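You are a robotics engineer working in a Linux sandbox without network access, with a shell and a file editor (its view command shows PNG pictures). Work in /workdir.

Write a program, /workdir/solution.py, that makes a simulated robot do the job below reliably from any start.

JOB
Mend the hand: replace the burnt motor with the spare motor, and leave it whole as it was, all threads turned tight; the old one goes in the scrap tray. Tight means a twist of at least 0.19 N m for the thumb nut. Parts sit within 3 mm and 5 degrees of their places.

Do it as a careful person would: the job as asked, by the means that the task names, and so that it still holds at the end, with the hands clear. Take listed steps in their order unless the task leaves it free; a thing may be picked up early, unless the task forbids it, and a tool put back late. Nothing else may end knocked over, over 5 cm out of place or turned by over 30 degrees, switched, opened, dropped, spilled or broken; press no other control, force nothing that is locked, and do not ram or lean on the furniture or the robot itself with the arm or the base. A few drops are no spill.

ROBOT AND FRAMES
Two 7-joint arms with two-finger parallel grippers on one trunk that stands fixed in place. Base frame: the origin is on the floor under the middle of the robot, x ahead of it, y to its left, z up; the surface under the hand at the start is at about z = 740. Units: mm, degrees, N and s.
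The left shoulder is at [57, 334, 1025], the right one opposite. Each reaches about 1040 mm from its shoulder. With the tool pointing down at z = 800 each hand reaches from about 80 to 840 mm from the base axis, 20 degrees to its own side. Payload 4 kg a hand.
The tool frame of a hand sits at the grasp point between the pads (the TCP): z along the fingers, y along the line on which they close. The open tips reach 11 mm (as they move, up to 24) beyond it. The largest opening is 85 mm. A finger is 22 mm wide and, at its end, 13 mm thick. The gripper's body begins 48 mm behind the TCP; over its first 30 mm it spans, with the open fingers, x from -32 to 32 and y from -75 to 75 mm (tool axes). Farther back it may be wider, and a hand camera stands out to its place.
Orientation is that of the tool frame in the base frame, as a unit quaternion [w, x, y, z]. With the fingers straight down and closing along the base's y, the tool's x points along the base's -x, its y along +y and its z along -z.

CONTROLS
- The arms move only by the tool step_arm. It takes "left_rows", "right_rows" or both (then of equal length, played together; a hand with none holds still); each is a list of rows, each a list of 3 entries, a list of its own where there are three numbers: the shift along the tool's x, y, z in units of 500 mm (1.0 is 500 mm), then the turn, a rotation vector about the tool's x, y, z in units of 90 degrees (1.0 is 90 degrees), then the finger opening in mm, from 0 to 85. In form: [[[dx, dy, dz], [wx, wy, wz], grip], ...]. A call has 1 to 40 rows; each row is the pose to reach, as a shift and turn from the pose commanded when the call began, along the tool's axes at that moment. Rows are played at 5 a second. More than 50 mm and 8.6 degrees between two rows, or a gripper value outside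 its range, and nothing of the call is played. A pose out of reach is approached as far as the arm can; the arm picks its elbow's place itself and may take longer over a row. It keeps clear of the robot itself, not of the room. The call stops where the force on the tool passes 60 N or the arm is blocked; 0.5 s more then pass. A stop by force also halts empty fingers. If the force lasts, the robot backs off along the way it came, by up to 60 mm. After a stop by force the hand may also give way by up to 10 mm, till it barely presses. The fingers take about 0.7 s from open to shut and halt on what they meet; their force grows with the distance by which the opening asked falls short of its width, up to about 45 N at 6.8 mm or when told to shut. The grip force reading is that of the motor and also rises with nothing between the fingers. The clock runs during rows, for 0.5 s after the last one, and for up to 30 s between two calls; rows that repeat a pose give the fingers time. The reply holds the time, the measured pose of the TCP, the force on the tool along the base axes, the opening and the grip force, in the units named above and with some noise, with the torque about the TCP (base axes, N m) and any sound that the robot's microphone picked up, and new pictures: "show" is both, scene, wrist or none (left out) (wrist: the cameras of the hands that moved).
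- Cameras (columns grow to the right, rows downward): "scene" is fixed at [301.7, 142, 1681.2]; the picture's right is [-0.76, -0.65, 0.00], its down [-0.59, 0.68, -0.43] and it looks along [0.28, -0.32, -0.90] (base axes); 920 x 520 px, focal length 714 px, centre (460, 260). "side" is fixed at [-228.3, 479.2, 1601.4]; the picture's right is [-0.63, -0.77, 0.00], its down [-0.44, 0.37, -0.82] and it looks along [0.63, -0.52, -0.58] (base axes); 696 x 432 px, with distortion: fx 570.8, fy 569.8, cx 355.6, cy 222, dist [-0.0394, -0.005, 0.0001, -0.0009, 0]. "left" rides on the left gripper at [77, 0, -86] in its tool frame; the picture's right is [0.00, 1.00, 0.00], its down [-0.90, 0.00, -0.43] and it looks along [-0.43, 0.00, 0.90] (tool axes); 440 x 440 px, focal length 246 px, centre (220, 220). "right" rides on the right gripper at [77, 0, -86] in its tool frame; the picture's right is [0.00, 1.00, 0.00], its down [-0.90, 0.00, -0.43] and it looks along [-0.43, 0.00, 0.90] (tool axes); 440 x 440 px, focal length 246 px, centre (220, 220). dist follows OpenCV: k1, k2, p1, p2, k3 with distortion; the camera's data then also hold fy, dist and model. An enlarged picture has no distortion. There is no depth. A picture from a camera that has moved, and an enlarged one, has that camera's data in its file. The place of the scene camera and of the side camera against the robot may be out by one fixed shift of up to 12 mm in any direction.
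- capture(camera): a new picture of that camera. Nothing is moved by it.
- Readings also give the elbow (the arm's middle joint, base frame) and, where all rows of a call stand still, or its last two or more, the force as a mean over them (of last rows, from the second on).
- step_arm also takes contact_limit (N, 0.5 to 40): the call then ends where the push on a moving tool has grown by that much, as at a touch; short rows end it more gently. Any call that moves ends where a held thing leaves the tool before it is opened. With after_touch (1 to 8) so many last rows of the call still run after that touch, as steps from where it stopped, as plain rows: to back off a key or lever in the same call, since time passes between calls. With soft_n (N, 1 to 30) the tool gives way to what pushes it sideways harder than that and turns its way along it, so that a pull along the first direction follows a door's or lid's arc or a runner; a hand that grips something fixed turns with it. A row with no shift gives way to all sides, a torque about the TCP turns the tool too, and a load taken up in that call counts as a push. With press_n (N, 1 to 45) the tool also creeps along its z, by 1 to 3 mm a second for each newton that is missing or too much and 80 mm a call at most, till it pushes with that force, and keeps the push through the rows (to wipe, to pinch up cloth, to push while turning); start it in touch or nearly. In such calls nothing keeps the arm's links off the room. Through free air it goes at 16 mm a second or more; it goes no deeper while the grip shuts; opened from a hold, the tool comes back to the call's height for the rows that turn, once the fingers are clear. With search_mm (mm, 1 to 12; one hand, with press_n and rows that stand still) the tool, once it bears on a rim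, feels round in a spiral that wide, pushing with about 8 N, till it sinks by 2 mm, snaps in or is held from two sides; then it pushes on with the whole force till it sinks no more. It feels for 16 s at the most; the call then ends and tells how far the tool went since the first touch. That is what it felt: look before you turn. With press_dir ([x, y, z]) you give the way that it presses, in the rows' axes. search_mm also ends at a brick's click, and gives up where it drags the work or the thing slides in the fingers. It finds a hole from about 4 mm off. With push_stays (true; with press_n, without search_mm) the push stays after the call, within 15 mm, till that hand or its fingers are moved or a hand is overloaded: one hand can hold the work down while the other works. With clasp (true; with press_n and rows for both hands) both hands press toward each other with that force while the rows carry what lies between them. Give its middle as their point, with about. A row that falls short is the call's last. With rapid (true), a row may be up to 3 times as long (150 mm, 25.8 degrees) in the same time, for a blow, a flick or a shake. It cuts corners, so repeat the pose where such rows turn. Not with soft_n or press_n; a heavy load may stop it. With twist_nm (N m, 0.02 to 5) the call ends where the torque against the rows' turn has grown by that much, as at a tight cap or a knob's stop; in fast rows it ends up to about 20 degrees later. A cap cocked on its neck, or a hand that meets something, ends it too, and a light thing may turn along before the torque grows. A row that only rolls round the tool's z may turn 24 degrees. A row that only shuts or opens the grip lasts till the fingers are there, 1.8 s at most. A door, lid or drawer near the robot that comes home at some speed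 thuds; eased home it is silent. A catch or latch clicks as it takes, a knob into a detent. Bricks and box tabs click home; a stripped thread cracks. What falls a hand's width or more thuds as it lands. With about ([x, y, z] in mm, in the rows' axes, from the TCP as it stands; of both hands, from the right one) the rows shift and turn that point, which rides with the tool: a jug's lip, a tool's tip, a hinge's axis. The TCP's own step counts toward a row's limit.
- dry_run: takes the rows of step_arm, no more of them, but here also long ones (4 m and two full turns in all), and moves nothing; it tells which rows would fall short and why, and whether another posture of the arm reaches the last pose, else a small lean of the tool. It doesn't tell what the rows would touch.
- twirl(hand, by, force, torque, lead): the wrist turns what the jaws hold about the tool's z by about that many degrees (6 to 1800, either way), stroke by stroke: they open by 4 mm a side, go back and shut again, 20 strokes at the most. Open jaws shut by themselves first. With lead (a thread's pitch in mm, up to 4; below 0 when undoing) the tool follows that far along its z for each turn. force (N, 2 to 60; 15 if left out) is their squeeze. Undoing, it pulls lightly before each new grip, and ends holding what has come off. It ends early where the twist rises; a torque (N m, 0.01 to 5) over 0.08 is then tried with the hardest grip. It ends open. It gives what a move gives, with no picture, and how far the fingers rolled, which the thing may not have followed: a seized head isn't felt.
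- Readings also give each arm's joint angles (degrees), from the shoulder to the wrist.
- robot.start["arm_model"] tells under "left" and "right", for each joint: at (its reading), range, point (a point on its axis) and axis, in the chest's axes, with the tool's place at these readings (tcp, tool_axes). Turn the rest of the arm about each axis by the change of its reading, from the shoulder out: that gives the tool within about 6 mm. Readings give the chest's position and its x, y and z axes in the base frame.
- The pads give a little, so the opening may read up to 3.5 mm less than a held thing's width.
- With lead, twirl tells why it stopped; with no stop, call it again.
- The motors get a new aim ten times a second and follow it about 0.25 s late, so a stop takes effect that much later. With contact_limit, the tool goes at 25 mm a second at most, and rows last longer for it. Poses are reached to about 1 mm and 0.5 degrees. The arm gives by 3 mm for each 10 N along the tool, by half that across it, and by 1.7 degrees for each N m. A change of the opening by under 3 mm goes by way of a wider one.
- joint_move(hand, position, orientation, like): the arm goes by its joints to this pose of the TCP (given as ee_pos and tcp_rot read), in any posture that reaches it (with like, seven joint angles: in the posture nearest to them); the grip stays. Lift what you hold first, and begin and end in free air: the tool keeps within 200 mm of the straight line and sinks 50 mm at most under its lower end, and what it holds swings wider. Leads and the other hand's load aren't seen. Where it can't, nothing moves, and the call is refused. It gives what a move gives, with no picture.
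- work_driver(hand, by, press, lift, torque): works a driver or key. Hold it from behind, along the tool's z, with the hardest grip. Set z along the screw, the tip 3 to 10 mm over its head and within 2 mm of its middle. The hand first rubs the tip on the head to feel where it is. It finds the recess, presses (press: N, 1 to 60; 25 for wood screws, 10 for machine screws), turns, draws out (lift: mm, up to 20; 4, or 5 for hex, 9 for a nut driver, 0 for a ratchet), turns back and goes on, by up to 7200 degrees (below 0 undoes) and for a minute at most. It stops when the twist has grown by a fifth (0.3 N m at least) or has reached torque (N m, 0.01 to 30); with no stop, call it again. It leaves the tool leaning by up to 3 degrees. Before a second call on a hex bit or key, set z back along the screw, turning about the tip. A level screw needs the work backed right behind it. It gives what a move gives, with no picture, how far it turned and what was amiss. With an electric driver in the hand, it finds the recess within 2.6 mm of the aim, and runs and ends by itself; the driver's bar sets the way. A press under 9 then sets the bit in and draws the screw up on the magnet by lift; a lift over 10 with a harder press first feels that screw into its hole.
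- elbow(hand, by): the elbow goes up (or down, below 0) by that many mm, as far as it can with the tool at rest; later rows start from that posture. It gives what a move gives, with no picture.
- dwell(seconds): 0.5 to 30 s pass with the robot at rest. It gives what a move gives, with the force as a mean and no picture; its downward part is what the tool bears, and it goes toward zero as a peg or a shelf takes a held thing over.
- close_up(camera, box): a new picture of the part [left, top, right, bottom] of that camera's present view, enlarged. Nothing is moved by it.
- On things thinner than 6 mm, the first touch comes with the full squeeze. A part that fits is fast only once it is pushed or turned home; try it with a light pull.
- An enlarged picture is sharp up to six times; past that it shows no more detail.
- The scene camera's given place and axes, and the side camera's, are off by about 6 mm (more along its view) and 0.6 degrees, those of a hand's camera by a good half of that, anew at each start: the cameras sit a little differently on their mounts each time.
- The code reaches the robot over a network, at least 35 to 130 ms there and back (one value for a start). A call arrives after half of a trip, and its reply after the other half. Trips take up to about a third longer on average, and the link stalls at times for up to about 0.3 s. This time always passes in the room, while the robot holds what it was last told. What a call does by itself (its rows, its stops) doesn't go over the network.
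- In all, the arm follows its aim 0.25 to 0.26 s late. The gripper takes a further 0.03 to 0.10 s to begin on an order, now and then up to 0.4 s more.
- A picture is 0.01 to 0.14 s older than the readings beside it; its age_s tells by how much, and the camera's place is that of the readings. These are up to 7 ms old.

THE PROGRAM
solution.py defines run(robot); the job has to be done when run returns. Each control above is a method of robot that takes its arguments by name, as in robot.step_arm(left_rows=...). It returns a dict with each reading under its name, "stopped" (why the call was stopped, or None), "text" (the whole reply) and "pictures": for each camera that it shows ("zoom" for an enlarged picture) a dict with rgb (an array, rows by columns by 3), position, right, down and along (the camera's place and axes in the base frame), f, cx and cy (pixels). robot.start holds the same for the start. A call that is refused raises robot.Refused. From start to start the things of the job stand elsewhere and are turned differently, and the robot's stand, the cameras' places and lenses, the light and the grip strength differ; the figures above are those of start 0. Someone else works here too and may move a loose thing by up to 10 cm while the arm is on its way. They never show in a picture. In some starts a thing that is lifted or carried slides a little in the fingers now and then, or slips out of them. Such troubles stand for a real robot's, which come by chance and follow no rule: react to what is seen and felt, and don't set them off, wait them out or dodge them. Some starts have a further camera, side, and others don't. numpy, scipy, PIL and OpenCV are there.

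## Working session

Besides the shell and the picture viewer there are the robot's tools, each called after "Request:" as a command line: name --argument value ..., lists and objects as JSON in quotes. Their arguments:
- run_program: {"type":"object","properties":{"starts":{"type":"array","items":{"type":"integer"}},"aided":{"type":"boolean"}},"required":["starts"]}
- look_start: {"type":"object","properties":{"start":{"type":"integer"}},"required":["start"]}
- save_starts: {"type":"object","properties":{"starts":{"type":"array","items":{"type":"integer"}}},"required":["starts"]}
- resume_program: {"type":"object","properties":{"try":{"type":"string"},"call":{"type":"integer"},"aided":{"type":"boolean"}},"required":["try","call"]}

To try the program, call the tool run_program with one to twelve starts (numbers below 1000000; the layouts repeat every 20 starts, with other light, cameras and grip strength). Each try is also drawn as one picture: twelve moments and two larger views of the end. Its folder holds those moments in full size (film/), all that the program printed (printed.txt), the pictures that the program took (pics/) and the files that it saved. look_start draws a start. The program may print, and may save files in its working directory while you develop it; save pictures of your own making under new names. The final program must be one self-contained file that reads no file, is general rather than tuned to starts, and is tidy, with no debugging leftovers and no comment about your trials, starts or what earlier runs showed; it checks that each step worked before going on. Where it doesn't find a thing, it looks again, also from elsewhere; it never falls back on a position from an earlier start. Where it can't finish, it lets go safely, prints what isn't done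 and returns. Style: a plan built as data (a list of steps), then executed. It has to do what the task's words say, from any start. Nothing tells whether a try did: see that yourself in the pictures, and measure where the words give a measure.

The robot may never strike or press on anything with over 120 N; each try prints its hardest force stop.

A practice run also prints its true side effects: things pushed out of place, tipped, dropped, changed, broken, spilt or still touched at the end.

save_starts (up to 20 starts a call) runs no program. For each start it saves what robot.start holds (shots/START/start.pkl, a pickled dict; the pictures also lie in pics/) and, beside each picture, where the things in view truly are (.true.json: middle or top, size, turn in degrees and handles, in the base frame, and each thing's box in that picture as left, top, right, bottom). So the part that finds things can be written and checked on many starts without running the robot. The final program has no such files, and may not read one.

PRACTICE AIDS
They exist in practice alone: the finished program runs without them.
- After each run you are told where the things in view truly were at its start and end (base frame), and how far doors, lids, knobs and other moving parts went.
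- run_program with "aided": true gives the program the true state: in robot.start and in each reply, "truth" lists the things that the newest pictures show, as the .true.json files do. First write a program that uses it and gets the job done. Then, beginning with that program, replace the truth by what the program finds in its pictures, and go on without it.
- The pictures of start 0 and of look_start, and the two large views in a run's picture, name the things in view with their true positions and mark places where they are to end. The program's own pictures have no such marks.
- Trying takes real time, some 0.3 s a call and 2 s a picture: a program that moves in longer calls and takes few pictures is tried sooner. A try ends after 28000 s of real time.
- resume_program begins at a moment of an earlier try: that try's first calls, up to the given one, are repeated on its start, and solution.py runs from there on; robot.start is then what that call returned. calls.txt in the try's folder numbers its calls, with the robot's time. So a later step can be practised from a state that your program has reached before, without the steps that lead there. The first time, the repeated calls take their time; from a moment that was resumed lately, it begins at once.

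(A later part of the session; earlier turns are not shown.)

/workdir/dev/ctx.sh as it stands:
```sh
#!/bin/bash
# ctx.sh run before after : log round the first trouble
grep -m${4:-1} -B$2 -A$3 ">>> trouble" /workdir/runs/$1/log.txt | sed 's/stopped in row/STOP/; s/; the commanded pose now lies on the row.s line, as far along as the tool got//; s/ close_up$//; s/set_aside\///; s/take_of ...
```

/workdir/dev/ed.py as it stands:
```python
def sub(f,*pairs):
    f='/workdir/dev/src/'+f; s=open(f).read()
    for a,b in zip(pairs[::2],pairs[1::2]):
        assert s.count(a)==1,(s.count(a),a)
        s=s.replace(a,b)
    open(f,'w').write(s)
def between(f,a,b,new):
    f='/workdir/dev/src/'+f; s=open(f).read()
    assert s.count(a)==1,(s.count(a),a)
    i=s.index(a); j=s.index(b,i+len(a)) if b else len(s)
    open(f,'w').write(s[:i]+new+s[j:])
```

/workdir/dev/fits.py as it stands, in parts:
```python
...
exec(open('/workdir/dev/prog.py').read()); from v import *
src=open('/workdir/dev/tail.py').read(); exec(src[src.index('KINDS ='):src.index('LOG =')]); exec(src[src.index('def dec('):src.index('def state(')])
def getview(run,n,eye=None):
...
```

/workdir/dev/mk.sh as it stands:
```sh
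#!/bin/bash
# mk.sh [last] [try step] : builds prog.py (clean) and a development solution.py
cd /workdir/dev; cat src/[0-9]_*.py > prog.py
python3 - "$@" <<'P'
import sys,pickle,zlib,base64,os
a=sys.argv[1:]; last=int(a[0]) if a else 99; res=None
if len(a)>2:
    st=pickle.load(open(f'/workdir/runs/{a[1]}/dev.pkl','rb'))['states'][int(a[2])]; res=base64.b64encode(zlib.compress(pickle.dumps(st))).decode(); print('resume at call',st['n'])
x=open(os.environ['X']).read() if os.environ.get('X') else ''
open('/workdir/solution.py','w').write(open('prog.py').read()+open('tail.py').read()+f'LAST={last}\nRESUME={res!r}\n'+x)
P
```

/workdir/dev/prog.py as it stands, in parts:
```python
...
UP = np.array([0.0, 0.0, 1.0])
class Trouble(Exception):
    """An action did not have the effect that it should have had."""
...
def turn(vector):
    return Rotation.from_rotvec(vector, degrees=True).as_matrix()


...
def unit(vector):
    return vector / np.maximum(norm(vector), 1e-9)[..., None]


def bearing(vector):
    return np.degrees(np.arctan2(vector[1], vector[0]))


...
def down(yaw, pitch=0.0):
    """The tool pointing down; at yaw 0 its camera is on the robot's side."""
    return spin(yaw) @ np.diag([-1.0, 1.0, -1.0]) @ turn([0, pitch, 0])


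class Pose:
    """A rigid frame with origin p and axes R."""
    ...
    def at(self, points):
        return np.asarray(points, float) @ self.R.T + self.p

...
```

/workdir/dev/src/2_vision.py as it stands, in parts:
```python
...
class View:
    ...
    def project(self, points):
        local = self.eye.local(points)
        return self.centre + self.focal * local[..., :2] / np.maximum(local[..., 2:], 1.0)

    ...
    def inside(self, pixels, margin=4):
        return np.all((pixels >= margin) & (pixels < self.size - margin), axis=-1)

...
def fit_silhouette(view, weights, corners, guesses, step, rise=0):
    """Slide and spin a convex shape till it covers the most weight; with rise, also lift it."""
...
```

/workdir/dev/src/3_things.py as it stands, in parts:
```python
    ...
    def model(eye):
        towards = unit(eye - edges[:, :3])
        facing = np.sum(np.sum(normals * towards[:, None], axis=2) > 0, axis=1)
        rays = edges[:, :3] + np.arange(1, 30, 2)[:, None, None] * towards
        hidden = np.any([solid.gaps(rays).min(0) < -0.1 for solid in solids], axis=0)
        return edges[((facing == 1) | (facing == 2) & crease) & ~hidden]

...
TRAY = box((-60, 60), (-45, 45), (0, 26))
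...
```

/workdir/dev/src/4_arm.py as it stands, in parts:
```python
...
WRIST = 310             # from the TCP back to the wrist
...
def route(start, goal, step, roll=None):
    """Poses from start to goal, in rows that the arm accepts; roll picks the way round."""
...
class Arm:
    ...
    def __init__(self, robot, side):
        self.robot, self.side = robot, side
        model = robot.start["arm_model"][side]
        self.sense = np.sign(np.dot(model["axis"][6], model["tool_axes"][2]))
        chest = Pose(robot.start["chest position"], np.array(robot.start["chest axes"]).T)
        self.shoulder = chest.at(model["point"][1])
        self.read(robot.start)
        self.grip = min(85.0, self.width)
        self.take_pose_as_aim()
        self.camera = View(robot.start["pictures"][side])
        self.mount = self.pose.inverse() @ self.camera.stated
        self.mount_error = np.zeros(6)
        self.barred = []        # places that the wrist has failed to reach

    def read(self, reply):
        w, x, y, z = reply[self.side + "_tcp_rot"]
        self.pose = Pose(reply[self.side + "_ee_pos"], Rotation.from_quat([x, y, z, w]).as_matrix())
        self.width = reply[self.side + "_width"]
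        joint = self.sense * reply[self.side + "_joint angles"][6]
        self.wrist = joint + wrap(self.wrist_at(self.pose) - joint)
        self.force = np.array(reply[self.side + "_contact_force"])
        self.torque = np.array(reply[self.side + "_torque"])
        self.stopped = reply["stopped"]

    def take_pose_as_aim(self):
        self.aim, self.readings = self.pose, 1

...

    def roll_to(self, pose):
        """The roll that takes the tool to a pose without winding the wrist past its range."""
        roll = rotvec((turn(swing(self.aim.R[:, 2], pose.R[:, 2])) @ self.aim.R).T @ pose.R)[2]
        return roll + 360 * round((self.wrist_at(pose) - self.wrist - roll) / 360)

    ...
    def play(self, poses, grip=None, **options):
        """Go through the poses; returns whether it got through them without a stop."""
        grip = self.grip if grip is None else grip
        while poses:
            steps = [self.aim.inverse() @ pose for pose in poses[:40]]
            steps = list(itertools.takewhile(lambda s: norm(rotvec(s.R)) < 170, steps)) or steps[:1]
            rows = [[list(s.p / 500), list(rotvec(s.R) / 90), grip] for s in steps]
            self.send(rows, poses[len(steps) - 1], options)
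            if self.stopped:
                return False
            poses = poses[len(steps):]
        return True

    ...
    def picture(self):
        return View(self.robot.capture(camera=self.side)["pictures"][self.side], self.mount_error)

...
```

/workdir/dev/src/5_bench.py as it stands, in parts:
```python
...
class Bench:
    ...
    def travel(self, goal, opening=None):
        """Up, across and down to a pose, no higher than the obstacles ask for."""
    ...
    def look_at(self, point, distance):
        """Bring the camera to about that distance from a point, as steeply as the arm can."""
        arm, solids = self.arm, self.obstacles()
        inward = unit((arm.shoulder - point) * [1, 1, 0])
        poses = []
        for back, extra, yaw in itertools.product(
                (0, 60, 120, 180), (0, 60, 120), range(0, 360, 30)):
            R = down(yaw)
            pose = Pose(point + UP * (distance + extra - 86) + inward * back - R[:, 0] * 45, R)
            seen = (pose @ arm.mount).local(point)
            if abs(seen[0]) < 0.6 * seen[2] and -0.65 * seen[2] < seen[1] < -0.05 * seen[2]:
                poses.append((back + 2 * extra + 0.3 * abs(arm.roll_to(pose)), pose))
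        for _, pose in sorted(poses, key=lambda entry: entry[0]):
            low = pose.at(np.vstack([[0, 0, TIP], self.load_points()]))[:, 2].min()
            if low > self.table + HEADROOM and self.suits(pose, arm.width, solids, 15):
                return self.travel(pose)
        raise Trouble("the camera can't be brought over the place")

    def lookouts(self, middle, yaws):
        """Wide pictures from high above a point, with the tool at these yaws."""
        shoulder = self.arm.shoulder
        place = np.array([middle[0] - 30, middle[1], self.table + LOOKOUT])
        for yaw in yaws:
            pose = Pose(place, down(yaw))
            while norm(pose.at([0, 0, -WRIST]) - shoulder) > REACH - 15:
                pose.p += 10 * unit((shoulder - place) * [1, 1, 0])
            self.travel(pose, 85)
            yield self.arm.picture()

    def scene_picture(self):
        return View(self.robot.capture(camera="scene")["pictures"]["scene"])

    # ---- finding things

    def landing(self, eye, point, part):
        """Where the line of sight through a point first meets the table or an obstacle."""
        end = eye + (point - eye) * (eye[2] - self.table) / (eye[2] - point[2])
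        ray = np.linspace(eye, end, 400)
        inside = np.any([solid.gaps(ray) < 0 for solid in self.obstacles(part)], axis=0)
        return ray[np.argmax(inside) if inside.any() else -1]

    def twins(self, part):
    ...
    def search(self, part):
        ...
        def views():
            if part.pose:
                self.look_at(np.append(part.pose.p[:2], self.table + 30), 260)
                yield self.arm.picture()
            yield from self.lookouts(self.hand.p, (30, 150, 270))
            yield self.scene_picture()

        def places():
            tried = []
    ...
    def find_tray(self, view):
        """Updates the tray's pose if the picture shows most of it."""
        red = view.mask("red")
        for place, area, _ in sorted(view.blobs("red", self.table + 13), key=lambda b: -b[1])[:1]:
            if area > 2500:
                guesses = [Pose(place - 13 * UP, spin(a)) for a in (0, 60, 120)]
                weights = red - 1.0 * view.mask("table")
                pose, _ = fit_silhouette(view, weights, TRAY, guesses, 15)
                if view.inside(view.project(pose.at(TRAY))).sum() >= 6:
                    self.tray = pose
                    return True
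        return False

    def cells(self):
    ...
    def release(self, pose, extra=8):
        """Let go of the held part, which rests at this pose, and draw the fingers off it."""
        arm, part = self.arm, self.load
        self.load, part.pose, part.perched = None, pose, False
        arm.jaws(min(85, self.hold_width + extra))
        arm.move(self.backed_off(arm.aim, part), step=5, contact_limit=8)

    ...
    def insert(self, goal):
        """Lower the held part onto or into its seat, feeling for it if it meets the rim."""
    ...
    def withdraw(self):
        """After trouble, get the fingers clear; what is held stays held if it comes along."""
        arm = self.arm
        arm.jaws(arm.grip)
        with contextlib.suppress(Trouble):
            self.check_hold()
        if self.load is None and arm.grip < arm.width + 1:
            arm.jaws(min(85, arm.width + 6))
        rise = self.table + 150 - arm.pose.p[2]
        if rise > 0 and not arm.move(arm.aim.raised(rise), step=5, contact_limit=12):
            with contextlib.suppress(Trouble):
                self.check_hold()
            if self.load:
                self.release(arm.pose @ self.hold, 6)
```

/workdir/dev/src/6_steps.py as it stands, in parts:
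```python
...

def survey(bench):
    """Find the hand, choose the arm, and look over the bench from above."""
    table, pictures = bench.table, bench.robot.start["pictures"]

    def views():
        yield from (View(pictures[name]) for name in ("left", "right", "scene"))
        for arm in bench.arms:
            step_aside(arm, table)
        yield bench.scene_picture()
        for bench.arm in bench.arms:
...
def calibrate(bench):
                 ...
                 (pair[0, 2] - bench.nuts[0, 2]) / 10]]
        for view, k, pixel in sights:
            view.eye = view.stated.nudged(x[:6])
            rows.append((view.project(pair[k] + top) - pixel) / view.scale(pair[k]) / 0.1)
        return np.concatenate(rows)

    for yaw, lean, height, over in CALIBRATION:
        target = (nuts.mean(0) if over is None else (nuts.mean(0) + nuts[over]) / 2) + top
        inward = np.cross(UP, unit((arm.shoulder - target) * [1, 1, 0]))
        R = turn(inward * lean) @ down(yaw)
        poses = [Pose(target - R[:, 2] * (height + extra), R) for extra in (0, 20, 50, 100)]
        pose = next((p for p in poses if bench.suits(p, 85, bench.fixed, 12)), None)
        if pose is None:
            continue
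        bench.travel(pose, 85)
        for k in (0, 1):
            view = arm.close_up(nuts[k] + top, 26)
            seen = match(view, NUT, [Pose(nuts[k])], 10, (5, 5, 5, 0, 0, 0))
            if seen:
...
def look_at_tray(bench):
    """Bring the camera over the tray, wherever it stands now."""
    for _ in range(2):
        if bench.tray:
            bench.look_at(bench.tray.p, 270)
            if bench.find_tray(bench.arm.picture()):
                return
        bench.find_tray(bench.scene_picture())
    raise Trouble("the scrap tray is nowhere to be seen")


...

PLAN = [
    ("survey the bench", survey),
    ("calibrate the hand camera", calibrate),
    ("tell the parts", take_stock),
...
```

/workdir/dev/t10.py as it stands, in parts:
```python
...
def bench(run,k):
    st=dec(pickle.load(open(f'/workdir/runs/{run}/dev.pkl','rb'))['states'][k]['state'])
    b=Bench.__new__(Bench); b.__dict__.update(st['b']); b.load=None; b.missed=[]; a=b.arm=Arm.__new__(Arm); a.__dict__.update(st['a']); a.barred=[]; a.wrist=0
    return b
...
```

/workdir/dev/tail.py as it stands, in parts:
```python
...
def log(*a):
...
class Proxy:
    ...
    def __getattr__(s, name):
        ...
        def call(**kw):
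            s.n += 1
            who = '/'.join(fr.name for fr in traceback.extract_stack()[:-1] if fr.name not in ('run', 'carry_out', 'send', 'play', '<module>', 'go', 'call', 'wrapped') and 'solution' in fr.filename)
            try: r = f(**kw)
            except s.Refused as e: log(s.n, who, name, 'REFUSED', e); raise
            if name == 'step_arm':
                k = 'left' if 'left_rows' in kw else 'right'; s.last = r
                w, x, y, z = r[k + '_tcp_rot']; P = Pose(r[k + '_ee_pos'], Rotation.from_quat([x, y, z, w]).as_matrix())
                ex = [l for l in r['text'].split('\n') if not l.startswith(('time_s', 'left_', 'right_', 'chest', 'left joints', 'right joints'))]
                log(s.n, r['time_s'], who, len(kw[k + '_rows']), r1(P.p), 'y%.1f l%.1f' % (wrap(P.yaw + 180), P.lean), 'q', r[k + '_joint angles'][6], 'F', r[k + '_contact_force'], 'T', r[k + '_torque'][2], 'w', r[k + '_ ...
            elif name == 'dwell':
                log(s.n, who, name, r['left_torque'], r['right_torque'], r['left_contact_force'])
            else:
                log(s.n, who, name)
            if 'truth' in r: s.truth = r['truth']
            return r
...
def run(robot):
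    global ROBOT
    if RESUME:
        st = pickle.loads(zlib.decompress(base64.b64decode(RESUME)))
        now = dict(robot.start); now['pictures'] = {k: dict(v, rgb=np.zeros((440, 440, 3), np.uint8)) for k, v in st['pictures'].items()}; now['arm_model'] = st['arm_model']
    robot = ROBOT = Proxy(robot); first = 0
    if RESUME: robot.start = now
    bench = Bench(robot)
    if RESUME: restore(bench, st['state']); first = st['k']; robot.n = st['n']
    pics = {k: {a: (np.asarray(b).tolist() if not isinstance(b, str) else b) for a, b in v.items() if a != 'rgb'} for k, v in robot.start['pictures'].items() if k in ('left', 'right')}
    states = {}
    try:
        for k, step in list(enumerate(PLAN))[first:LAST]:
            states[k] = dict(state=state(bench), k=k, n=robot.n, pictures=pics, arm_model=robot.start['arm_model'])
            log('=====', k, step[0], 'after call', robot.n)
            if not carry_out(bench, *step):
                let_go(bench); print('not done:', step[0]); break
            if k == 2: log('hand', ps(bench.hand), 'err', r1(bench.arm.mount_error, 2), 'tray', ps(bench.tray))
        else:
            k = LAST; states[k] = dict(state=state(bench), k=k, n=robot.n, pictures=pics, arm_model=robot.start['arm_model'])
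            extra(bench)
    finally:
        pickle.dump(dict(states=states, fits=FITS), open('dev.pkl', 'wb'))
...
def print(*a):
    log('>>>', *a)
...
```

```bash
cd /workdir/runs; for r in 40 48 51; do grep "^hand" 024_start$r/log.txt; done; grep -h "^hand" 024_start4[1-5]/log.txt | sed 's/.*tray/tray/'; grep -B7 -m1 "tray is nowhere" 024_start40/log.txt | cut -c1-200; echo; W=230 ../dev/ctx.sh 024_start46 8 14
```

```text
hand ([589.9, 57.1, 739.0], -90.0, 0.0) err [0.06, 0.44, 6.11, -0.19, -0.07, 0.49] tray ([549.9, -252.5, 739.0], 90.2, 0.0)
hand ([590.0, 7.0, 739.2], -90.0, 0.0) err [1.95, -4.03, 6.13, -0.09, 0.08, 0.34] tray ([548.9, -303.0, 739.2], 89.6, 0.0)
hand ([590.1, 7.0, 739.2], -90.0, 0.0) err [1.38, 2.35, -2.04, 0.3, 0.18, -0.21] tray ([550.7, -302.0, 739.2], 89.3, 0.0)
tray ([550.9, -152.1, 739.7], 88.3, 0.0)
tray ([499.6, -204.0, 739.7], 89.0, 0.0)
tray ([551.2, -201.4, 739.8], 90.5, 0.0)
tray ([452.2, -152.1, 739.7], 90.6, 0.0)
tray ([652.5, -155.9, 739.0], 89.4, 0.0)
165 364.7 scrap/look_at_tray/look_at/travel 2 [565.0, 63.0, 886.3] y90.1 l0.0 q 76.7 F [-0.3, -0.9, -2.0] T -0.03 w 17.9 50.5 
166 367.5 scrap/look_at_tray/look_at/travel 11 [511.4, -161.2, 922.7] y90.1 l0.2 q 51.2 F [-0.8, -0.2, -0.4] T -0.03 w 17.9 50.9 
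167 scrap/look_at_tray/picture capture
168 scrap/look_at_tray/scene_picture capture
169 369.4 scrap/look_at_tray/look_at/travel 2 [527.3, -161.8, 922.8] y90.1 l0.0 q 50.9 F [0.4, 0.0, -1.0] T 0.03 w 17.9 50.7 
170 scrap/look_at_tray/picture capture
171 scrap/look_at_tray/scene_picture capture
>>> trouble (put the burnt motor in the scrap tray): the scrap tray is nowhere to be seen

>>> done: take off the first nut
===== 4 take off the second nut after call 82
83 190.2 take/travel 2 [460.5, 172.3, 881.5] y0.1 l0.3 q 96.5 F [-0.2, 0.0, 0.8] T 0.01 w 37.4 0.1 
84 192.1 take/travel 5 [586.6, 62.8, 881.8] y-0.3 l0.2 q 116.0 F [0.6, -0.2, -0.4] T -0.04 w 28.5 0.1 left hand out of reach, approached as far as the arm can: row 5 (row 5: joint 1 at its end (1 is at the shoulder); short by 6.0 
85 193.3 take/travel 2 [588.6, 62.9, 879.4] y0.1 l0.3 q 115.6 F [0.5, 0.4, -0.2] T 0.0 w 28.5 0.0 
86 take/see/close_up
   match NUT guess ([590.1, 58.1, 830.4], -90.3, 0.0) -> ([590.2, 58.0, 830.5], -90.3, 0.0) 0.92
87 195.5 take/creep 8 [587.5, 61.2, 867.9] y0.0 l0.3 q 114.2 F [1.1, 0.6, 1.1] T 0.05 w 28.5 0.1 STOP 6 : TOUCH
>>> trouble (take off the second nut): the fingers met something on their way to the second nut
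88 196.5 withdraw/jaws 1 [587.5, 61.2, 867.9] y0.0 l0.3 q 114.3 F [-0.1, -0.6, -0.2] T 0.0 w 28.5 0.0 
89 197.5 withdraw/jaws 1 [587.3, 60.7, 868.1] y0.0 l0.3 q 114.2 F [-0.9, -1.6, -1.0] T 0.01 w 33.9 0.1 
90 199.0 withdraw/move 5 [588.7, 62.8, 880.7] y0.1 l0.7 q 115.3 F [0.5, 0.5, 0.8] T 0.0 w 34.6 0.1 left hand out of reach, approached as far as the arm can: row 4 (row 4: joint 1 at its end (1 is at the shoulder); short by 4.0 mm 
91 200.3 take/travel 1 [589.8, 64.6, 893.9] y0.6 l0.7 q 115.6 F [-0.2, 0.1, 0.2] T 0.01 w 34.6 0.0 
92 201.1 take/travel 4 [588.3, 63.8, 893.4] y4.1 l0.6 q 111.8 F [0.3, 0.4, 0.7] T -0.02 w 28.4 0.1 left hand out of reach, approached as far as the arm can: row 1 (row 1: joint 1 at its end (1 is at the shoulder); short by 2.0 mm 
93 202.2 take/travel 5 [590.3, 63.8, 889.7] y10.8 l0.6 q 105.2 F [0.1, -0.6, -0.2] T -0.01 w 28.4 0.1 left hand out of reach, approached as far as the arm can: row 2 (row 2: joint 1 at its end (1 is at the shoulder); short by 6.0 
>>> trouble (take off the second nut): the arm fell short of its goal
94 203.0 withdraw/jaws 1 [590.2, 63.8, 889.5] y10.8 l0.6 q 105.2 F [-0.5, 0.3, -0.4] T -0.01 w 28.4 0.0 
95 204.1 withdraw/jaws 1 [590.2, 63.8, 889.6] y10.8 l0.6 q 105.2 F [-0.6, -0.6, 0.1] T -0.02 w 34.1 0.1 
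96 205.3 take/travel 1 [590.2, 63.7, 894.1] y10.8 l0.7 q 105.4 F [0.4, 0.3, -0.7] T -0.01 w 34.1 0.1 
97 206.9 take/travel 3 [590.0, 63.5, 894.0] y20.7 l0.9 q 94.1 F [-0.4, -0.1, 0.0] T -0.03 w 28.4 0.0 left hand out of reach, approached as far as the arm can: row 2 (row 2: joint 1 at its end (1 is at the shoulder); short by 3.0 m
98 207.8 take/travel 3 [590.7, 63.1, 890.6] y23.3 l0.8 q 91.6 F [0.8, -0.9, -0.4] T 0.0 w 28.4 0.0 left hand out of reach, approached as far as the arm can: row 1 (row 1: joint 1 at its end (1 is at the shoulder); short by 5.0 mm 
>>> trouble (take off the second nut): the arm fell short of its goal
99 208.6 withdraw/jaws 1 [590.8, 63.1, 890.9] y23.3 l0.9 q 91.6 F [-0.1, 0.0, -0.3] T -0.01 w 28.4 0.1 
```

```bash
cd /workdir/runs; W=260 ../dev/ctx.sh 024_start47 8 12 | grep -v "^  " | cut -c1-260; grep -A12 -m1 "trouble (take off the gear): row" 024_start47/log.txt | grep -v "^  " | cut -c1-250; ls 024_start40/pics | grep -E "scene|left" | grep png | tr '\n' ' '
```

```text
148 342.5 take/creep 8 [515.3, 156.0, 837.0] y91.9 l0.1 q 12.9 F [0.5, -0.1, 0.1] T -0.03 w 32.8 0.0 
149 343.5 take/jaws 1 [515.3, 156.0, 837.0] y92.4 l0.1 q 12.4 F [-0.1, -0.1, 0.3] T 0.0 w 24.2 39.9 
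150 344.8 lift/move 4 [515.0, 156.2, 852.0] y92.4 l0.1 q 13.0 F [0.0, -0.3, -0.4] T 0.0 w 24.2 39.4 
151 346.2 park/carry/travel 1 [514.7, 156.0, 867.3] y92.6 l0.1 q 13.7 F [-0.7, 0.1, -0.2] T -0.02 w 24.2 40.1 
152 351.0 park/carry/travel 21 [451.6, 212.8, 867.0] y-101.3 l0.2 q -137.5 F [-0.3, 0.2, 0.2] T 0.01 w 24.2 40.0 
153 353.3 park/carry/travel 9 [425.8, 237.4, 868.1] y-30.1 l0.3 q -174.9 F [0.2, 0.2, 0.0] T -0.02 w 24.2 39.8 
154 354.6 park/carry/travel 3 [426.8, 239.9, 824.0] y-30.2 l0.4 q -176.5 F [0.1, -0.3, -0.6] T 0.01 w 24.2 39.6 
155 355.6 park/lower/creep 20 [426.3, 239.1, 823.8] y-30.2 l0.4 q -176.5 F [-0.3, 0.0, 0.7] T 0.01 w 24.2 39.6 left hand out of reach, approached as far as the arm can: row 2 (row 2: joint 1, 7 at its end (1 is at the shoulder); short by 6.0 mm and 1.0 degrees
>>> trouble (take off the gear): something is in the way of the gear on the table
156 356.3 withdraw/jaws 1 [426.4, 239.1, 823.9] y-30.2 l0.4 q -176.5 F [-0.6, 0.1, 0.0] T 0.01 w 24.2 39.7 
157 359.6 withdraw/move 14 [425.3, 240.2, 889.5] y-30.3 l0.8 q -173.9 F [-0.6, 0.1, 0.8] T -0.01 w 24.2 40.1 
158 365.6 park/carry/travel 21 [630.8, 84.3, 857.8] y176.4 l0.5 q -54.3 F [-0.7, 0.4, -0.6] T -0.02 w 24.2 39.9 left hand out of reach, approached as far as the arm can: row 20 (row 20: joint 1 at its end (1 is at the shoulder); short by 5.0 mm and 3.0 degrees
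159 park/carry/travel step_arm REFUSED row 1 steps farther than a row can; nothing moved
>>> trouble (take off the gear): row 1 steps farther than a row can; nothing moved
Traceback (most recent call last):
>>> trouble (take off the gear): row 1 steps farther than a row can; nothing moved
Traceback (most recent call last):
000_left.png 000_scene.png 003_left.png 006_left.png 008_left.png 037_left.png 204_left.png 205_scene.png 207_left.png 208_scene.png 211_left.png 212_scene.png 214_left.png 215_scene.png 218_left.png 219_scene.png 221_left.png 222_scene.png 225_left.png 226_scene.png 228_left.png 229_scene.png 232_left.png 233_scene.png 235_left.png 236_scene.png 
```

```bash
cd /workdir/runs; ls 024_start40/pics | grep -E "scene|left" | grep png | tr '\n' ' '; python3 - <<'P'
from PIL import Image
import glob
ims=[]
for r in ('40','48','51'):
    L=sorted(glob.glob(f'024_start{r}/pics/*_left.png'));S=sorted(glob.glob(f'024_start{r}/pics/*_scene.png'))
    k=[f for f in L if int(f.split('/')[-1][:3])>150][0]
    ims.append((Image.open(k),Image.open(S[1] if r!='48' else S[-1])))
W=Image.new('RGB',(1320,440+260))
for i,(a,b) in enumerate(ims):
    W.paste(a,(440*i,0)); W.paste(b.resize((440,249)),(440*i,440))
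W.save('/tmp/a.png')
P
python3 - <<'P'
import pickle
st=pickle.load(open('/workdir/runs/024_start46/dev.pkl','rb'))['states'][0]
for k,v in st['arm_model']['left'].items(): print(k,v)
P
grep -E "joint" /workdir/runs/024_start46/calls.txt | head -3; head -c 600 /workdir/runs/024_start46/calls.txt
```

```text
000_left.png 000_scene.png 003_left.png 006_left.png 008_left.png 037_left.png 204_left.png 205_scene.png 207_left.png 208_scene.png 211_left.png 212_scene.png 214_left.png 215_scene.png 218_left.png 219_scene.png 221_left.png 222_scene.png 225_left.png 226_scene.png 228_left.png 229_scene.png 232_left.png 233_scene.png 235_left.png 236_scene.png at [136.56, -44.45, 78.35, 84.78, 44.49, 101.85, 128.7]
range [[-175.0, 175.0], [-126.0, 126.0], [-175.0, 175.0], [2.0, 145.0], [-175.0, 175.0], [-117.0, 117.0], [-175.0, 175.0]]
point [[60.0, 330.0, -128.4], [63.7, 326.1, 0.0], [175.1, 422.8, 150.2], [277.9, 521.9, 304.7], [401.5, 360.8, 352.0], [466.2, 279.8, 373.8], [466.1, 279.7, 206.3]]
axis [[0.0, 0.0, -1.0], [0.6876, -0.7261, 0.0], [0.5085, 0.4815, 0.7139], [0.6465, 0.3341, -0.6859], [0.6127, -0.7631, 0.2057], [0.7798, 0.626, -0.0001], [0.0001, -0.0003, -1.0]]
slides [False, False, False, False, False, False, False]
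tcp [466.1, 279.6, 64.3]
tool_axes [[-1.0, -0.001, -0.0001], [-0.001, 1.0, -0.0003], [0.0001, -0.0003, -1.0]]
1 2.8 s step_arm
2 4.5 s step_arm
3 4.7 s capture
4 8.3 s step_arm
5 8.5 s capture
6 12.2 s step_arm
7 12.3 s capture
8 14.7 s step_arm
9 14.8 s close_up
10 15.2 s close_up
11 17.0 s step_arm
12 17.2 s close_up
13 17.4 s close_up
14 19.1 s step_arm
15 19.3 s close_up
16 19.6 s close_up
17 22.8 s step_arm
18 23.0 s close_up
19 23.2 s close_up
20 26.4 s step_arm
21 26.6 s close_up
22 26.9 s close_up
23 28.8 s step_arm
24 28.9 s close_up
25 29.2 s close_up
26 32.0 s step_arm
27 32.2 s close_up
28 32.5 s close_up
29 34.2 s step_arm
30 34.4 s close_up
31 37.5 s step_arm
32 37.6 s capture
33 39.1 s 
```

View /tmp/a.png

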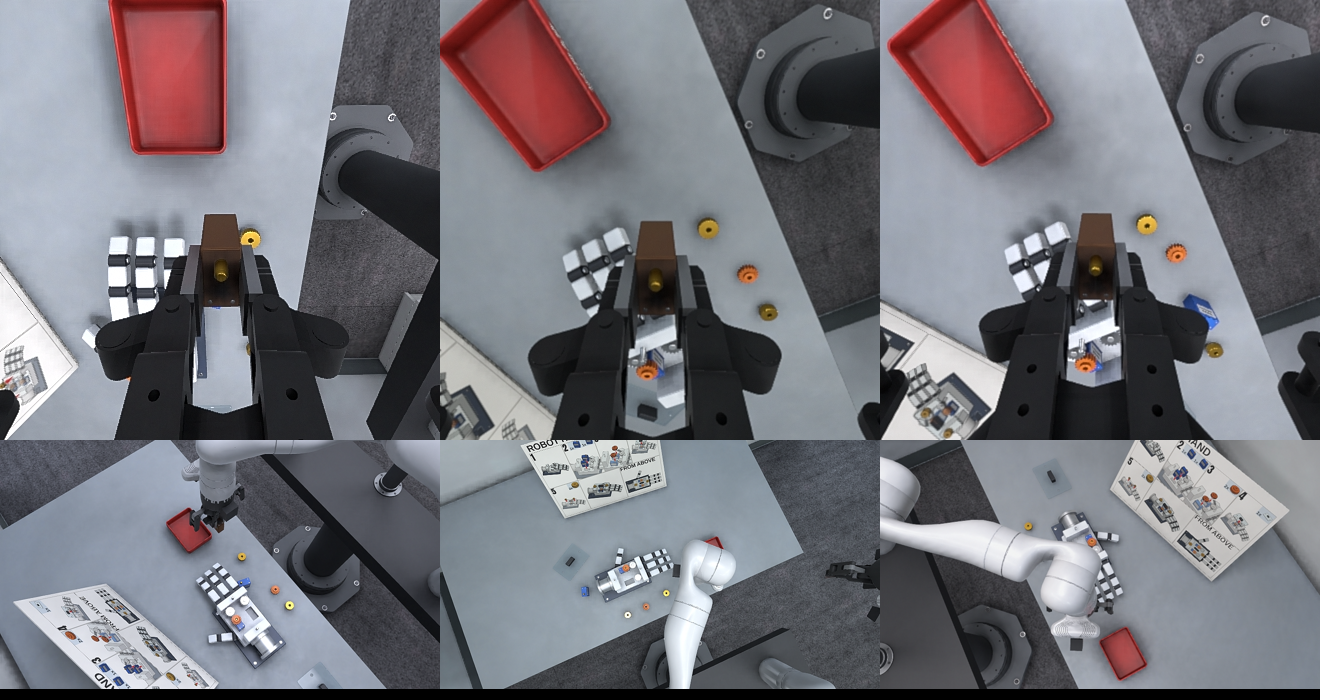

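```bash
cd /workdir; python3 - <<'P'
import pickle,glob,numpy as np
seen={}
for f in sorted(glob.glob('runs/*/dev.pkl')):
    n=int(f.split('start')[1].split('/')[0])
    try: st=pickle.load(open(f,'rb'))['states'][0]
    except Exception: continue
    seen[n]=st['arm_model']
for n in range(20):
    seen.setdefault(n,pickle.load(open(f'shots/{n}/start.pkl','rb'))['arm_model'])
for n,m in sorted(seen.items()):
    print(n,np.round(m['left']['at']).astype(int).tolist(),np.round(m['right']['at']).astype(int).tolist(),np.round(m['left']['point'][1]).astype(int).tolist()[:2], np.round(m['left']['axis'][0],1).tolist() if abs(m['left']['axis'][0][2]+1)>.01 else '')
P
```

```text
0 [-38, 27, -86, 90, 27, 88, 132] [-34, 33, -74, 85, 32, 85, 140] [57, 334] 
1 [-47, 33, -89, 83, 33, 95, 142] [25, 23, -14, 68, 5, 90, 142] [56, 334] 
2 [3, 12, -24, 82, 5, 87, 153] [4, 18, -33, 74, 10, 91, 145] [60, 335] 
3 [-12, 24, -38, 83, 15, 79, 154] [-4, 32, -44, 73, 22, 83, 142] [59, 335] 
4 [-56, 35, -96, 88, 35, 95, 142] [20, 24, -21, 77, 9, 80, 139] [56, 333] 
5 [-27, 19, -48, 81, 14, 86, 159] [1, 22, -39, 85, 14, 78, 139] [58, 335] 
6 [-34, 24, -65, 79, 22, 90, 152] [14, 21, -25, 78, 9, 83, 142] [57, 334] 
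7 [34, 25, 66, 82, -23, 87, -149] [11, 20, -26, 79, 9, 83, 143] [63, 334] 
8 [-8, 16, -42, 80, 10, 89, 147] [-25, 18, -61, 88, 16, 84, 143] [59, 335] 
9 [-22, 21, -45, 87, 15, 78, 157] [-4, 19, -42, 83, 12, 83, 142] [58, 335] 
10 [7, 17, -28, 74, 8, 90, 146] [-31, 21, -72, 87, 20, 87, 139] [61, 335] 
11 [-19, 20, -62, 78, 18, 92, 140] [-40, 18, -76, 88, 18, 87, 143] [58, 335] 
12 [-4, 15, -37, 79, 9, 89, 148] [-13, 28, -46, 80, 20, 81, 146] [60, 335] 
13 [-36, 39, -79, 81, 38, 90, 141] [8, 20, -31, 79, 10, 84, 142] [57, 334] 
14 [-10, 19, -27, 89, 9, 74, 162] [7, 20, -31, 79, 10, 84, 143] [59, 335] 
15 [126, -35, 82, 84, 35, 100, 140] [44, 18, -1, 79, 0, 83, 135] [64, 327] 
16 [49, 14, 61, 89, -13, 84, -168] [41, 16, -2, 79, 1, 85, 137] [64, 334] 
17 [-42, 47, -96, 92, 47, 93, 126] [44, 17, 1, 74, 0, 89, 136] [56, 334] 
18 [-15, 28, -49, 80, 21, 82, 147] [37, 11, -2, 78, 0, 91, 141] [59, 335] 
19 [-7, 30, -43, 77, 20, 81, 145] [-4, 20, -42, 87, 14, 78, 141] [59, 335] 
20 [-12, 30, -48, 80, 22, 80, 144] [-18, 15, -52, 79, 12, 91, 147] [59, 335] 
21 [22, 36, 65, 73, -32, 90, -142] [12, 21, -26, 80, 9, 81, 142] [62, 335] 
22 [-3, 12, -30, 79, 6, 91, 153] [9, 23, -32, 81, 12, 80, 139] [60, 335] 
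23 [-14, 23, -39, 84, 15, 77, 154] [-7, 31, -45, 75, 21, 83, 144] [59, 335] 
24 [34, 26, 65, 85, -24, 84, -148] [16, 21, -24, 69, 9, 91, 142] [63, 334] 
25 [-39, 40, -78, 74, 39, 95, 148] [4, 22, -37, 84, 13, 79, 139] [57, 334] 
26 [-20, 23, -46, 82, 16, 82, 154] [2, 20, -37, 83, 12, 81, 141] [58, 335] 
27 [-46, 23, -90, 85, 24, 94, 138] [37, 16, -7, 83, 2, 81, 136] [56, 334] 
28 [6, 21, -32, 85, 11, 78, 141] [-34, 34, -75, 85, 32, 86, 140] [61, 335] 
29 [-15, 26, -46, 80, 19, 82, 149] [0, 19, -38, 79, 12, 86, 142] [59, 335] 
30 [7, 14, -23, 76, 5, 91, 150] [-9, 17, -45, 84, 12, 84, 144] [61, 335] 
31 [-7, 25, -36, 78, 15, 81, 151] [-14, 15, -47, 87, 11, 82, 147] [59, 335] 
32 [-11, 30, -48, 77, 22, 82, 144] [-37, 35, -81, 82, 34, 92, 138] [59, 335] 
33 [-32, 15, -46, 83, 11, 86, 166] [34, 17, -10, 89, 3, 75, 135] [57, 335] 
34 [-3, 3, -17, 88, 1, 89, 166] [12, 22, -27, 79, 10, 82, 141] [60, 335] 
35 [29, 21, 59, 89, -18, 80, -149] [46, 20, 0, 74, 0, 86, 134] [63, 335] 
36 [62, 18, 88, 86, -18, 93, -155] [19, 23, -19, 80, 8, 79, 141] [65, 333] 
38 [3, 10, -21, 81, 4, 90, 156] [-10, 18, -48, 82, 13, 85, 143] [60, 335] 
39 [-19, 30, -55, 82, 24, 81, 144] [-1, 20, -40, 81, 13, 84, 141] [58, 335] 
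40 [7, 15, -24, 79, 6, 87, 149] [-3, 20, -40, 85, 13, 80, 142] [61, 335] 
41 [50, 12, 62, 87, -11, 87, -168] [-2, 20, -40, 82, 13, 82, 142] [64, 334] 
42 [-18, 22, -40, 87, 14, 76, 156] [5, 18, -31, 77, 9, 87, 144] [58, 335] 
43 [-14, 20, -34, 86, 11, 77, 159] [-9, 28, -43, 78, 19, 81, 147] [59, 335] 
44 [3, 5, -14, 85, 1, 90, 163] [15, 21, -24, 71, 8, 89, 142] [60, 335] 
45 [-1, 5, -19, 86, 2, 89, 163] [39, 11, 1, 78, 0, 91, 141] [60, 335] 
46 [137, -44, 78, 85, 44, 102, 129] [-13, 17, -48, 82, 12, 87, 145] [64, 326] 
47 [122, -44, 79, 92, 44, 96, 138] [14, 21, -25, 73, 9, 88, 142] [65, 327] 
48 [-20, 21, -62, 81, 18, 89, 139] [-47, 22, -87, 89, 22, 90, 140] [58, 335] 
49 [-44, 29, -81, 80, 29, 94, 147] [-7, 19, -44, 86, 14, 80, 142] [56, 334] 
50 [5, 19, -32, 75, 10, 88, 143] [-10, 15, -43, 80, 10, 89, 148] [60, 335] 
51 [6, 16, -27, 77, 7, 89, 148] [-24, 30, -62, 80, 26, 85, 144] [61, 335] 
```

```bash
cd /workdir/dev; cat > /tmp/e.py <<'P'
import sys; sys.path.insert(0,'/workdir/dev')
from ed import *
sub('4_arm.py',
'''        self.sense = np.sign(np.dot(model["axis"][6], model["tool_axes"][2]))
''','''        self.sense = np.sign(np.dot(model["axis"][6], model["tool_axes"][2]))
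        self.shoulder_sense = np.sign(model["axis"][0][2])
''',
'''        joint = self.sense * reply[self.side + "_joint angles"][6]
''','''        self.joints = reply[self.side + "_joint angles"]
        joint = self.sense * self.joints[6]
''',
'''    def roll_to(self, pose):
''','''    def slanted(self, point, yaw, lean):
        """The axes of the tool over a point, with its wrist leaning back towards the shoulder."""
        return turn(lean * np.cross(UP, unit((self.shoulder - point) * [1, 1, 0]))) @ down(yaw)

    def untwist(self):
        """If the shoulder is turned half round, swing it into its plain posture."""
        if abs(self.joints[0]) > 100:
            reach = self.shoulder_sense * bearing(self.pose.at([0, 0, -WRIST]) - self.shoulder)
            x, y, z, w = Rotation.from_matrix(self.pose.R).as_quat()
            self.read(self.robot.joint_move(
                hand=self.side, position=list(self.pose.p), orientation=[w, x, y, z],
                like=[reach, 15, 0, 80, 0, 85, self.sense * self.wrist]))
            self.take_pose_as_aim()

    def roll_to(self, pose):
''',
'''        while poses:
            steps =''','''        while poses:
            poses = route(self.aim, poses[0], 45) + poses[1:]
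            steps =''')
between('5_bench.py','''        inward = unit((arm.shoulder - point) * [1, 1, 0])
''','''        for _, pose in sorted(poses, key''','''        poses = []
        for lean, extra, yaw in itertools.product((0, 12, 24, 36), (0, 60, 120), range(0, 360, 30)):
            R = arm.slanted(point, yaw, lean)
            pose = Pose(point - R @ [45, 0, distance + extra - 86], R)
            poses.append((5 * lean + 2 * extra + 0.3 * abs(arm.roll_to(pose)), pose))
''')
sub('5_bench.py',
'''            self.travel(pose, 85)
            yield self.arm.picture()
''','''            self.travel(pose, None if self.load else 85)
            yield self.arm.picture()
''',
'''    # ---- finding things
''','''    def wide_views(self):
        yield from self.lookouts(self.hand.p, (30, 150, 270))
        yield self.scene_picture()

    # ---- finding things
''',
'''            yield from self.lookouts(self.hand.p, (30, 150, 270))
            yield self.scene_picture()

        def places''','''            yield from self.wide_views()

        def places''',
'''        """Updates the tray's pose if the picture shows most of it."""
''','''        """Updates the tray's pose if the picture shows it; returns whether all of it shows."""
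''',
'''                pose, _ = fit_silhouette(view, weights, TRAY, guesses, 15)
                if view.inside(view.project(pose.at(TRAY))).sum() >= 6:
                    self.tray = pose
                    return True
        return False
''','''                self.tray, _ = fit_silhouette(view, weights, TRAY, guesses, 15)
                return view.inside(view.project(self.tray.at(TRAY))).sum() >= 6
        return False
''',
'''            if self.load:
                self.release(arm.pose @ self.hold, 6)
''','''            if self.load:
                self.release(arm.pose @ self.hold, 6)
''')
sub('6_steps.py',
'''        inward = np.cross(UP, unit((arm.shoulder - target) * [1, 1, 0]))
        R = turn(inward * lean) @ down(yaw)
''','''        R = arm.slanted(target, yaw, lean)
''',
'''def survey(bench):
''','''def untwist_arms(bench):
    for arm in bench.arms:
        arm.untwist()


def survey(bench):
''',
'''PLAN = [
''','''PLAN = [
    ("bring the arms into their plain posture", untwist_arms),
''')
between('6_steps.py','''    for _ in range(2):
        if bench.tray:''','''    raise Trouble("the scrap tray is nowhere''','''    def shows_whole(distance):
        bench.look_at(bench.tray.p, distance)
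        return bench.find_tray(bench.arm.picture())

    if bench.tray and (shows_whole(270) or shows_whole(330)):
        return
    for view in bench.wide_views():
        bench.find_tray(view)
        if bench.tray and shows_whole(300):
            return
''')
s=open('/workdir/dev/tail.py').read()
s=s.replace("if k == 2: log('hand'","if k == 3: log('hand'").replace("""            elif name == 'dwell':""","""            elif name == 'joint_move':
                log(s.n, who, name, kw, repr(r['text']))
            elif name == 'dwell':""").replace("'q', r[k + '_joint angles'][6],","'q', [int(v) for v in r[k + '_joint angles']],")
open('/workdir/dev/tail.py','w').write(s)
P
python3 /tmp/e.py; ./mk.sh; awk 'length>100{print FILENAME":"FNR": "$0}' src/*.py; python3 -c "import prog; print('ok')"
```

```text
ok
```

Request:
run_program --starts '[15,46,47,40,48,51]' --aided true

```text
start 15: the program ran to its end; ended at 830 s after 388 calls; force stops 0; side effects: none; picture: runs/025_start15/film.png
truly, at the start (base frame, mm): finger motor middle [514.0, 214.0, 798.0], turned -90.0 degrees; spare motor middle [370.0, 488.0, 764.0], turned -168.0 degrees; drive gear middle [466.0, 205.0, 818.0], turned -90.0 degrees; drive gear middle [514.0, 205.0, 818.0], turned -90.0 degrees; gear guard middle [490.0, 207.0, 838.0], turned -90.0 degrees; thumb nut middle [490.0, 256.0, 838.0], turned -90.0 degrees; thumb nut middle [490.0, 158.0, 838.0], turned -90.0 degrees; burnt motor middle [466.0, 214.0, 798.0], turned -90.0 degrees; scrap tray top [450.0, -100.0, 744.0], turned -90.0 degrees; scrap tray middle [450.0, -100.0, 753.0], turned -90.0 degrees; leaflet middle [770.0, 273.0, 873.0], turned -69.0 degrees
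truly, at the end (base frame, mm): finger motor middle [514.0, 214.0, 798.0], turned -90.0 degrees; spare motor middle [466.0, 214.0, 798.0], turned -90.0 degrees; drive gear middle [467.0, 205.0, 818.0], turned -87.0 degrees; drive gear middle [514.0, 205.0, 818.0], turned -90.0 degrees; gear guard middle [490.0, 206.0, 838.0], turned -90.0 degrees; thumb nut middle [490.0, 256.0, 838.0], turned 40.0 degrees; thumb nut middle [490.0, 158.0, 838.0], turned -106.0 degrees; burnt motor middle [451.0, -101.0, 768.0], turned -100.0 degrees; scrap tray top [450.0, -100.0, 744.0], turned -90.0 degrees
trouble (fit the spare motor): the spare motor slipped out of the fingers
trouble (fit the spare motor): the spare motor slipped out of the fingers
the first nut is turned to 0.39 N m
trouble (put on the second nut): the second nut slipped out of the fingers
the second nut is turned to 0.38 N m

start 46: the program ran to its end; ended at 766 s after 337 calls; force stops 0; side effects: none; picture: runs/025_start46/film.png
truly, at the start (base frame, mm): finger motor middle [614.0, 114.0, 798.0], turned -90.0 degrees; spare motor middle [721.0, 205.0, 764.0], turned 86.0 degrees; drive gear middle [566.0, 105.0, 818.0], turned -90.0 degrees; drive gear middle [614.0, 105.0, 818.0], turned -90.0 degrees; gear guard middle [590.0, 107.0, 838.0], turned -90.0 degrees; thumb nut middle [590.0, 156.0, 838.0], turned -90.0 degrees; thumb nut middle [590.0, 58.0, 838.0], turned -90.0 degrees; burnt motor middle [566.0, 114.0, 798.0], turned -90.0 degrees; scrap tray top [550.0, -200.0, 744.0], turned -90.0 degrees; scrap tray middle [550.0, -200.0, 753.0], turned -90.0 degrees
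truly, at the end (base frame, mm): finger motor middle [614.0, 114.0, 798.0], turned -90.0 degrees; spare motor middle [566.0, 114.0, 798.0], turned -90.0 degrees; drive gear middle [567.0, 105.0, 818.0], turned -89.0 degrees; drive gear middle [614.0, 105.0, 818.0], turned -90.0 degrees; gear guard middle [591.0, 108.0, 838.0], turned -90.0 degrees; thumb nut middle [590.0, 156.0, 838.0], turned -84.0 degrees; thumb nut middle [590.0, 58.0, 838.0], turned -4.0 degrees; burnt motor middle [552.0, -194.0, 768.0], turned -100.0 degrees; scrap tray top [550.0, -200.0, 744.0], turned -90.0 degrees
the first nut is turned to 0.36 N m
the second nut is turned to 0.38 N m

start 47: the program ran to its end; ended at 708 s after 334 calls; force stops 0; side effects: none; picture: runs/025_start47/film.png
truly, at the start (base frame, mm): finger motor middle [564.0, 164.0, 798.0], turned -90.0 degrees; spare motor middle [418.0, 152.0, 764.0], turned -18.0 degrees; drive gear middle [516.0, 155.0, 818.0], turned -90.0 degrees; drive gear middle [564.0, 155.0, 818.0], turned -90.0 degrees; gear guard middle [540.0, 157.0, 838.0], turned -90.0 degrees; thumb nut middle [540.0, 206.0, 838.0], turned -90.0 degrees; thumb nut middle [540.0, 108.0, 838.0], turned -90.0 degrees; burnt motor middle [516.0, 164.0, 798.0], turned -90.0 degrees; scrap tray top [500.0, -150.0, 744.0], turned -90.0 degrees; scrap tray middle [500.0, -150.0, 753.0], turned -90.0 degrees
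truly, at the end (base frame, mm): finger motor middle [564.0, 164.0, 798.0], turned -90.0 degrees; spare motor middle [516.0, 164.0, 798.0], turned -90.0 degrees; drive gear middle [516.0, 156.0, 818.0], turned -89.0 degrees; drive gear middle [564.0, 155.0, 818.0], turned -90.0 degrees; gear guard middle [540.0, 156.0, 838.0], turned -90.0 degrees; thumb nut middle [540.0, 206.0, 838.0], turned -176.0 degrees; thumb nut middle [540.0, 108.0, 838.0], turned -5.0 degrees; burnt motor middle [500.0, -150.0, 768.0], turned -80.0 degrees; scrap tray top [500.0, -150.0, 744.0], turned -90.0 degrees
the first nut is turned to 0.39 N m
the second nut is turned to 0.37 N m

start 40: the program ran to its end; ended at 761 s after 341 calls; force stops 0; side effects: none; picture: runs/025_start40/film.png
truly, at the start (base frame, mm): finger motor middle [614.0, 64.0, 798.0], turned -90.0 degrees; spare motor middle [526.0, -18.0, 764.0], turned -18.0 degrees; drive gear middle [566.0, 55.0, 818.0], turned -90.0 degrees; drive gear middle [614.0, 55.0, 818.0], turned -90.0 degrees; gear guard middle [590.0, 57.0, 838.0], turned -90.0 degrees; thumb nut middle [590.0, 106.0, 838.0], turned -90.0 degrees; thumb nut middle [590.0, 8.0, 838.0], turned -90.0 degrees; burnt motor middle [566.0, 64.0, 798.0], turned -90.0 degrees; scrap tray top [550.0, -250.0, 744.0], turned -90.0 degrees; scrap tray middle [550.0, -250.0, 753.0], turned -90.0 degrees
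truly, at the end (base frame, mm): finger motor middle [614.0, 64.0, 798.0], turned -90.0 degrees; spare motor middle [566.0, 64.0, 798.0], turned -90.0 degrees; drive gear middle [565.0, 55.0, 818.0], turned -89.0 degrees; drive gear middle [614.0, 55.0, 818.0], turned -90.0 degrees; gear guard middle [589.0, 56.0, 838.0], turned -90.0 degrees; thumb nut middle [590.0, 106.0, 838.0], turned 3.0 degrees; thumb nut middle [590.0, 8.0, 838.0], turned -36.0 degrees; burnt motor middle [550.0, -245.0, 768.0], turned -80.0 degrees; scrap tray top [550.0, -250.0, 744.0], turned -90.0 degrees
the first nut is turned to 0.36 N m
the second nut is turned to 0.37 N m

start 48: the program ran to its end; ended at 764 s after 350 calls; force stops 0; side effects: none; picture: runs/025_start48/film.png
truly, at the start (base frame, mm): finger motor middle [614.0, 14.0, 798.0], turned -90.0 degrees; spare motor middle [602.0, 180.0, 764.0], turned 163.0 degrees; drive gear middle [566.0, 5.0, 818.0], turned -90.0 degrees; drive gear middle [614.0, 5.0, 818.0], turned -90.0 degrees; gear guard middle [590.0, 7.0, 838.0], turned -90.0 degrees; thumb nut middle [590.0, 56.0, 838.0], turned -90.0 degrees; thumb nut middle [590.0, -42.0, 838.0], turned -90.0 degrees; burnt motor middle [566.0, 14.0, 798.0], turned -90.0 degrees; scrap tray top [550.0, -300.0, 744.0], turned -90.0 degrees; scrap tray middle [550.0, -300.0, 753.0], turned -90.0 degrees
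truly, at the end (base frame, mm): finger motor middle [614.0, 14.0, 798.0], turned -90.0 degrees; spare motor middle [566.0, 14.0, 798.0], turned -90.0 degrees; drive gear middle [566.0, 5.0, 818.0], turned -90.0 degrees; drive gear middle [614.0, 5.0, 818.0], turned -90.0 degrees; gear guard middle [590.0, 7.0, 838.0], turned -90.0 degrees; thumb nut middle [590.0, 56.0, 838.0], turned 176.0 degrees; thumb nut middle [590.0, -42.0, 838.0], turned 19.0 degrees; burnt motor middle [549.0, -293.0, 768.0], turned -80.0 degrees; scrap tray top [550.0, -300.0, 744.0], turned -90.0 degrees
the first nut is turned to 0.40 N m
the second nut is turned to 0.36 N m

start 51: the program ran to its end; ended at 753 s after 333 calls; force stops 0; side effects: none; picture: runs/025_start51/film.png
truly, at the start (base frame, mm): finger motor middle [614.0, 14.0, 798.0], turned -90.0 degrees; spare motor middle [467.0, 60.0, 764.0], turned -57.0 degrees; drive gear middle [566.0, 5.0, 818.0], turned -90.0 degrees; drive gear middle [614.0, 5.0, 818.0], turned -90.0 degrees; gear guard middle [590.0, 7.0, 838.0], turned -90.0 degrees; thumb nut middle [590.0, 56.0, 838.0], turned -90.0 degrees; thumb nut middle [590.0, -42.0, 838.0], turned -90.0 degrees; burnt motor middle [566.0, 14.0, 798.0], turned -90.0 degrees; scrap tray top [550.0, -300.0, 744.0], turned -90.0 degrees; scrap tray middle [550.0, -300.0, 753.0], turned -90.0 degrees
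truly, at the end (base frame, mm): finger motor middle [614.0, 14.0, 798.0], turned -90.0 degrees; spare motor middle [566.0, 14.0, 798.0], turned -90.0 degrees; drive gear middle [566.0, 5.0, 818.0], turned -90.0 degrees; drive gear middle [614.0, 5.0, 818.0], turned -90.0 degrees; gear guard middle [591.0, 7.0, 838.0], turned -90.0 degrees; thumb nut middle [590.0, 56.0, 838.0], turned 31.0 degrees; thumb nut middle [590.0, -42.0, 838.0], turned -10.0 degrees; burnt motor middle [550.0, -295.0, 768.0], turned -79.0 degrees; scrap tray top [550.0, -300.0, 744.0], turned -90.0 degrees
the first nut is turned to 0.35 N m
the second nut is turned to 0.38 N m
```

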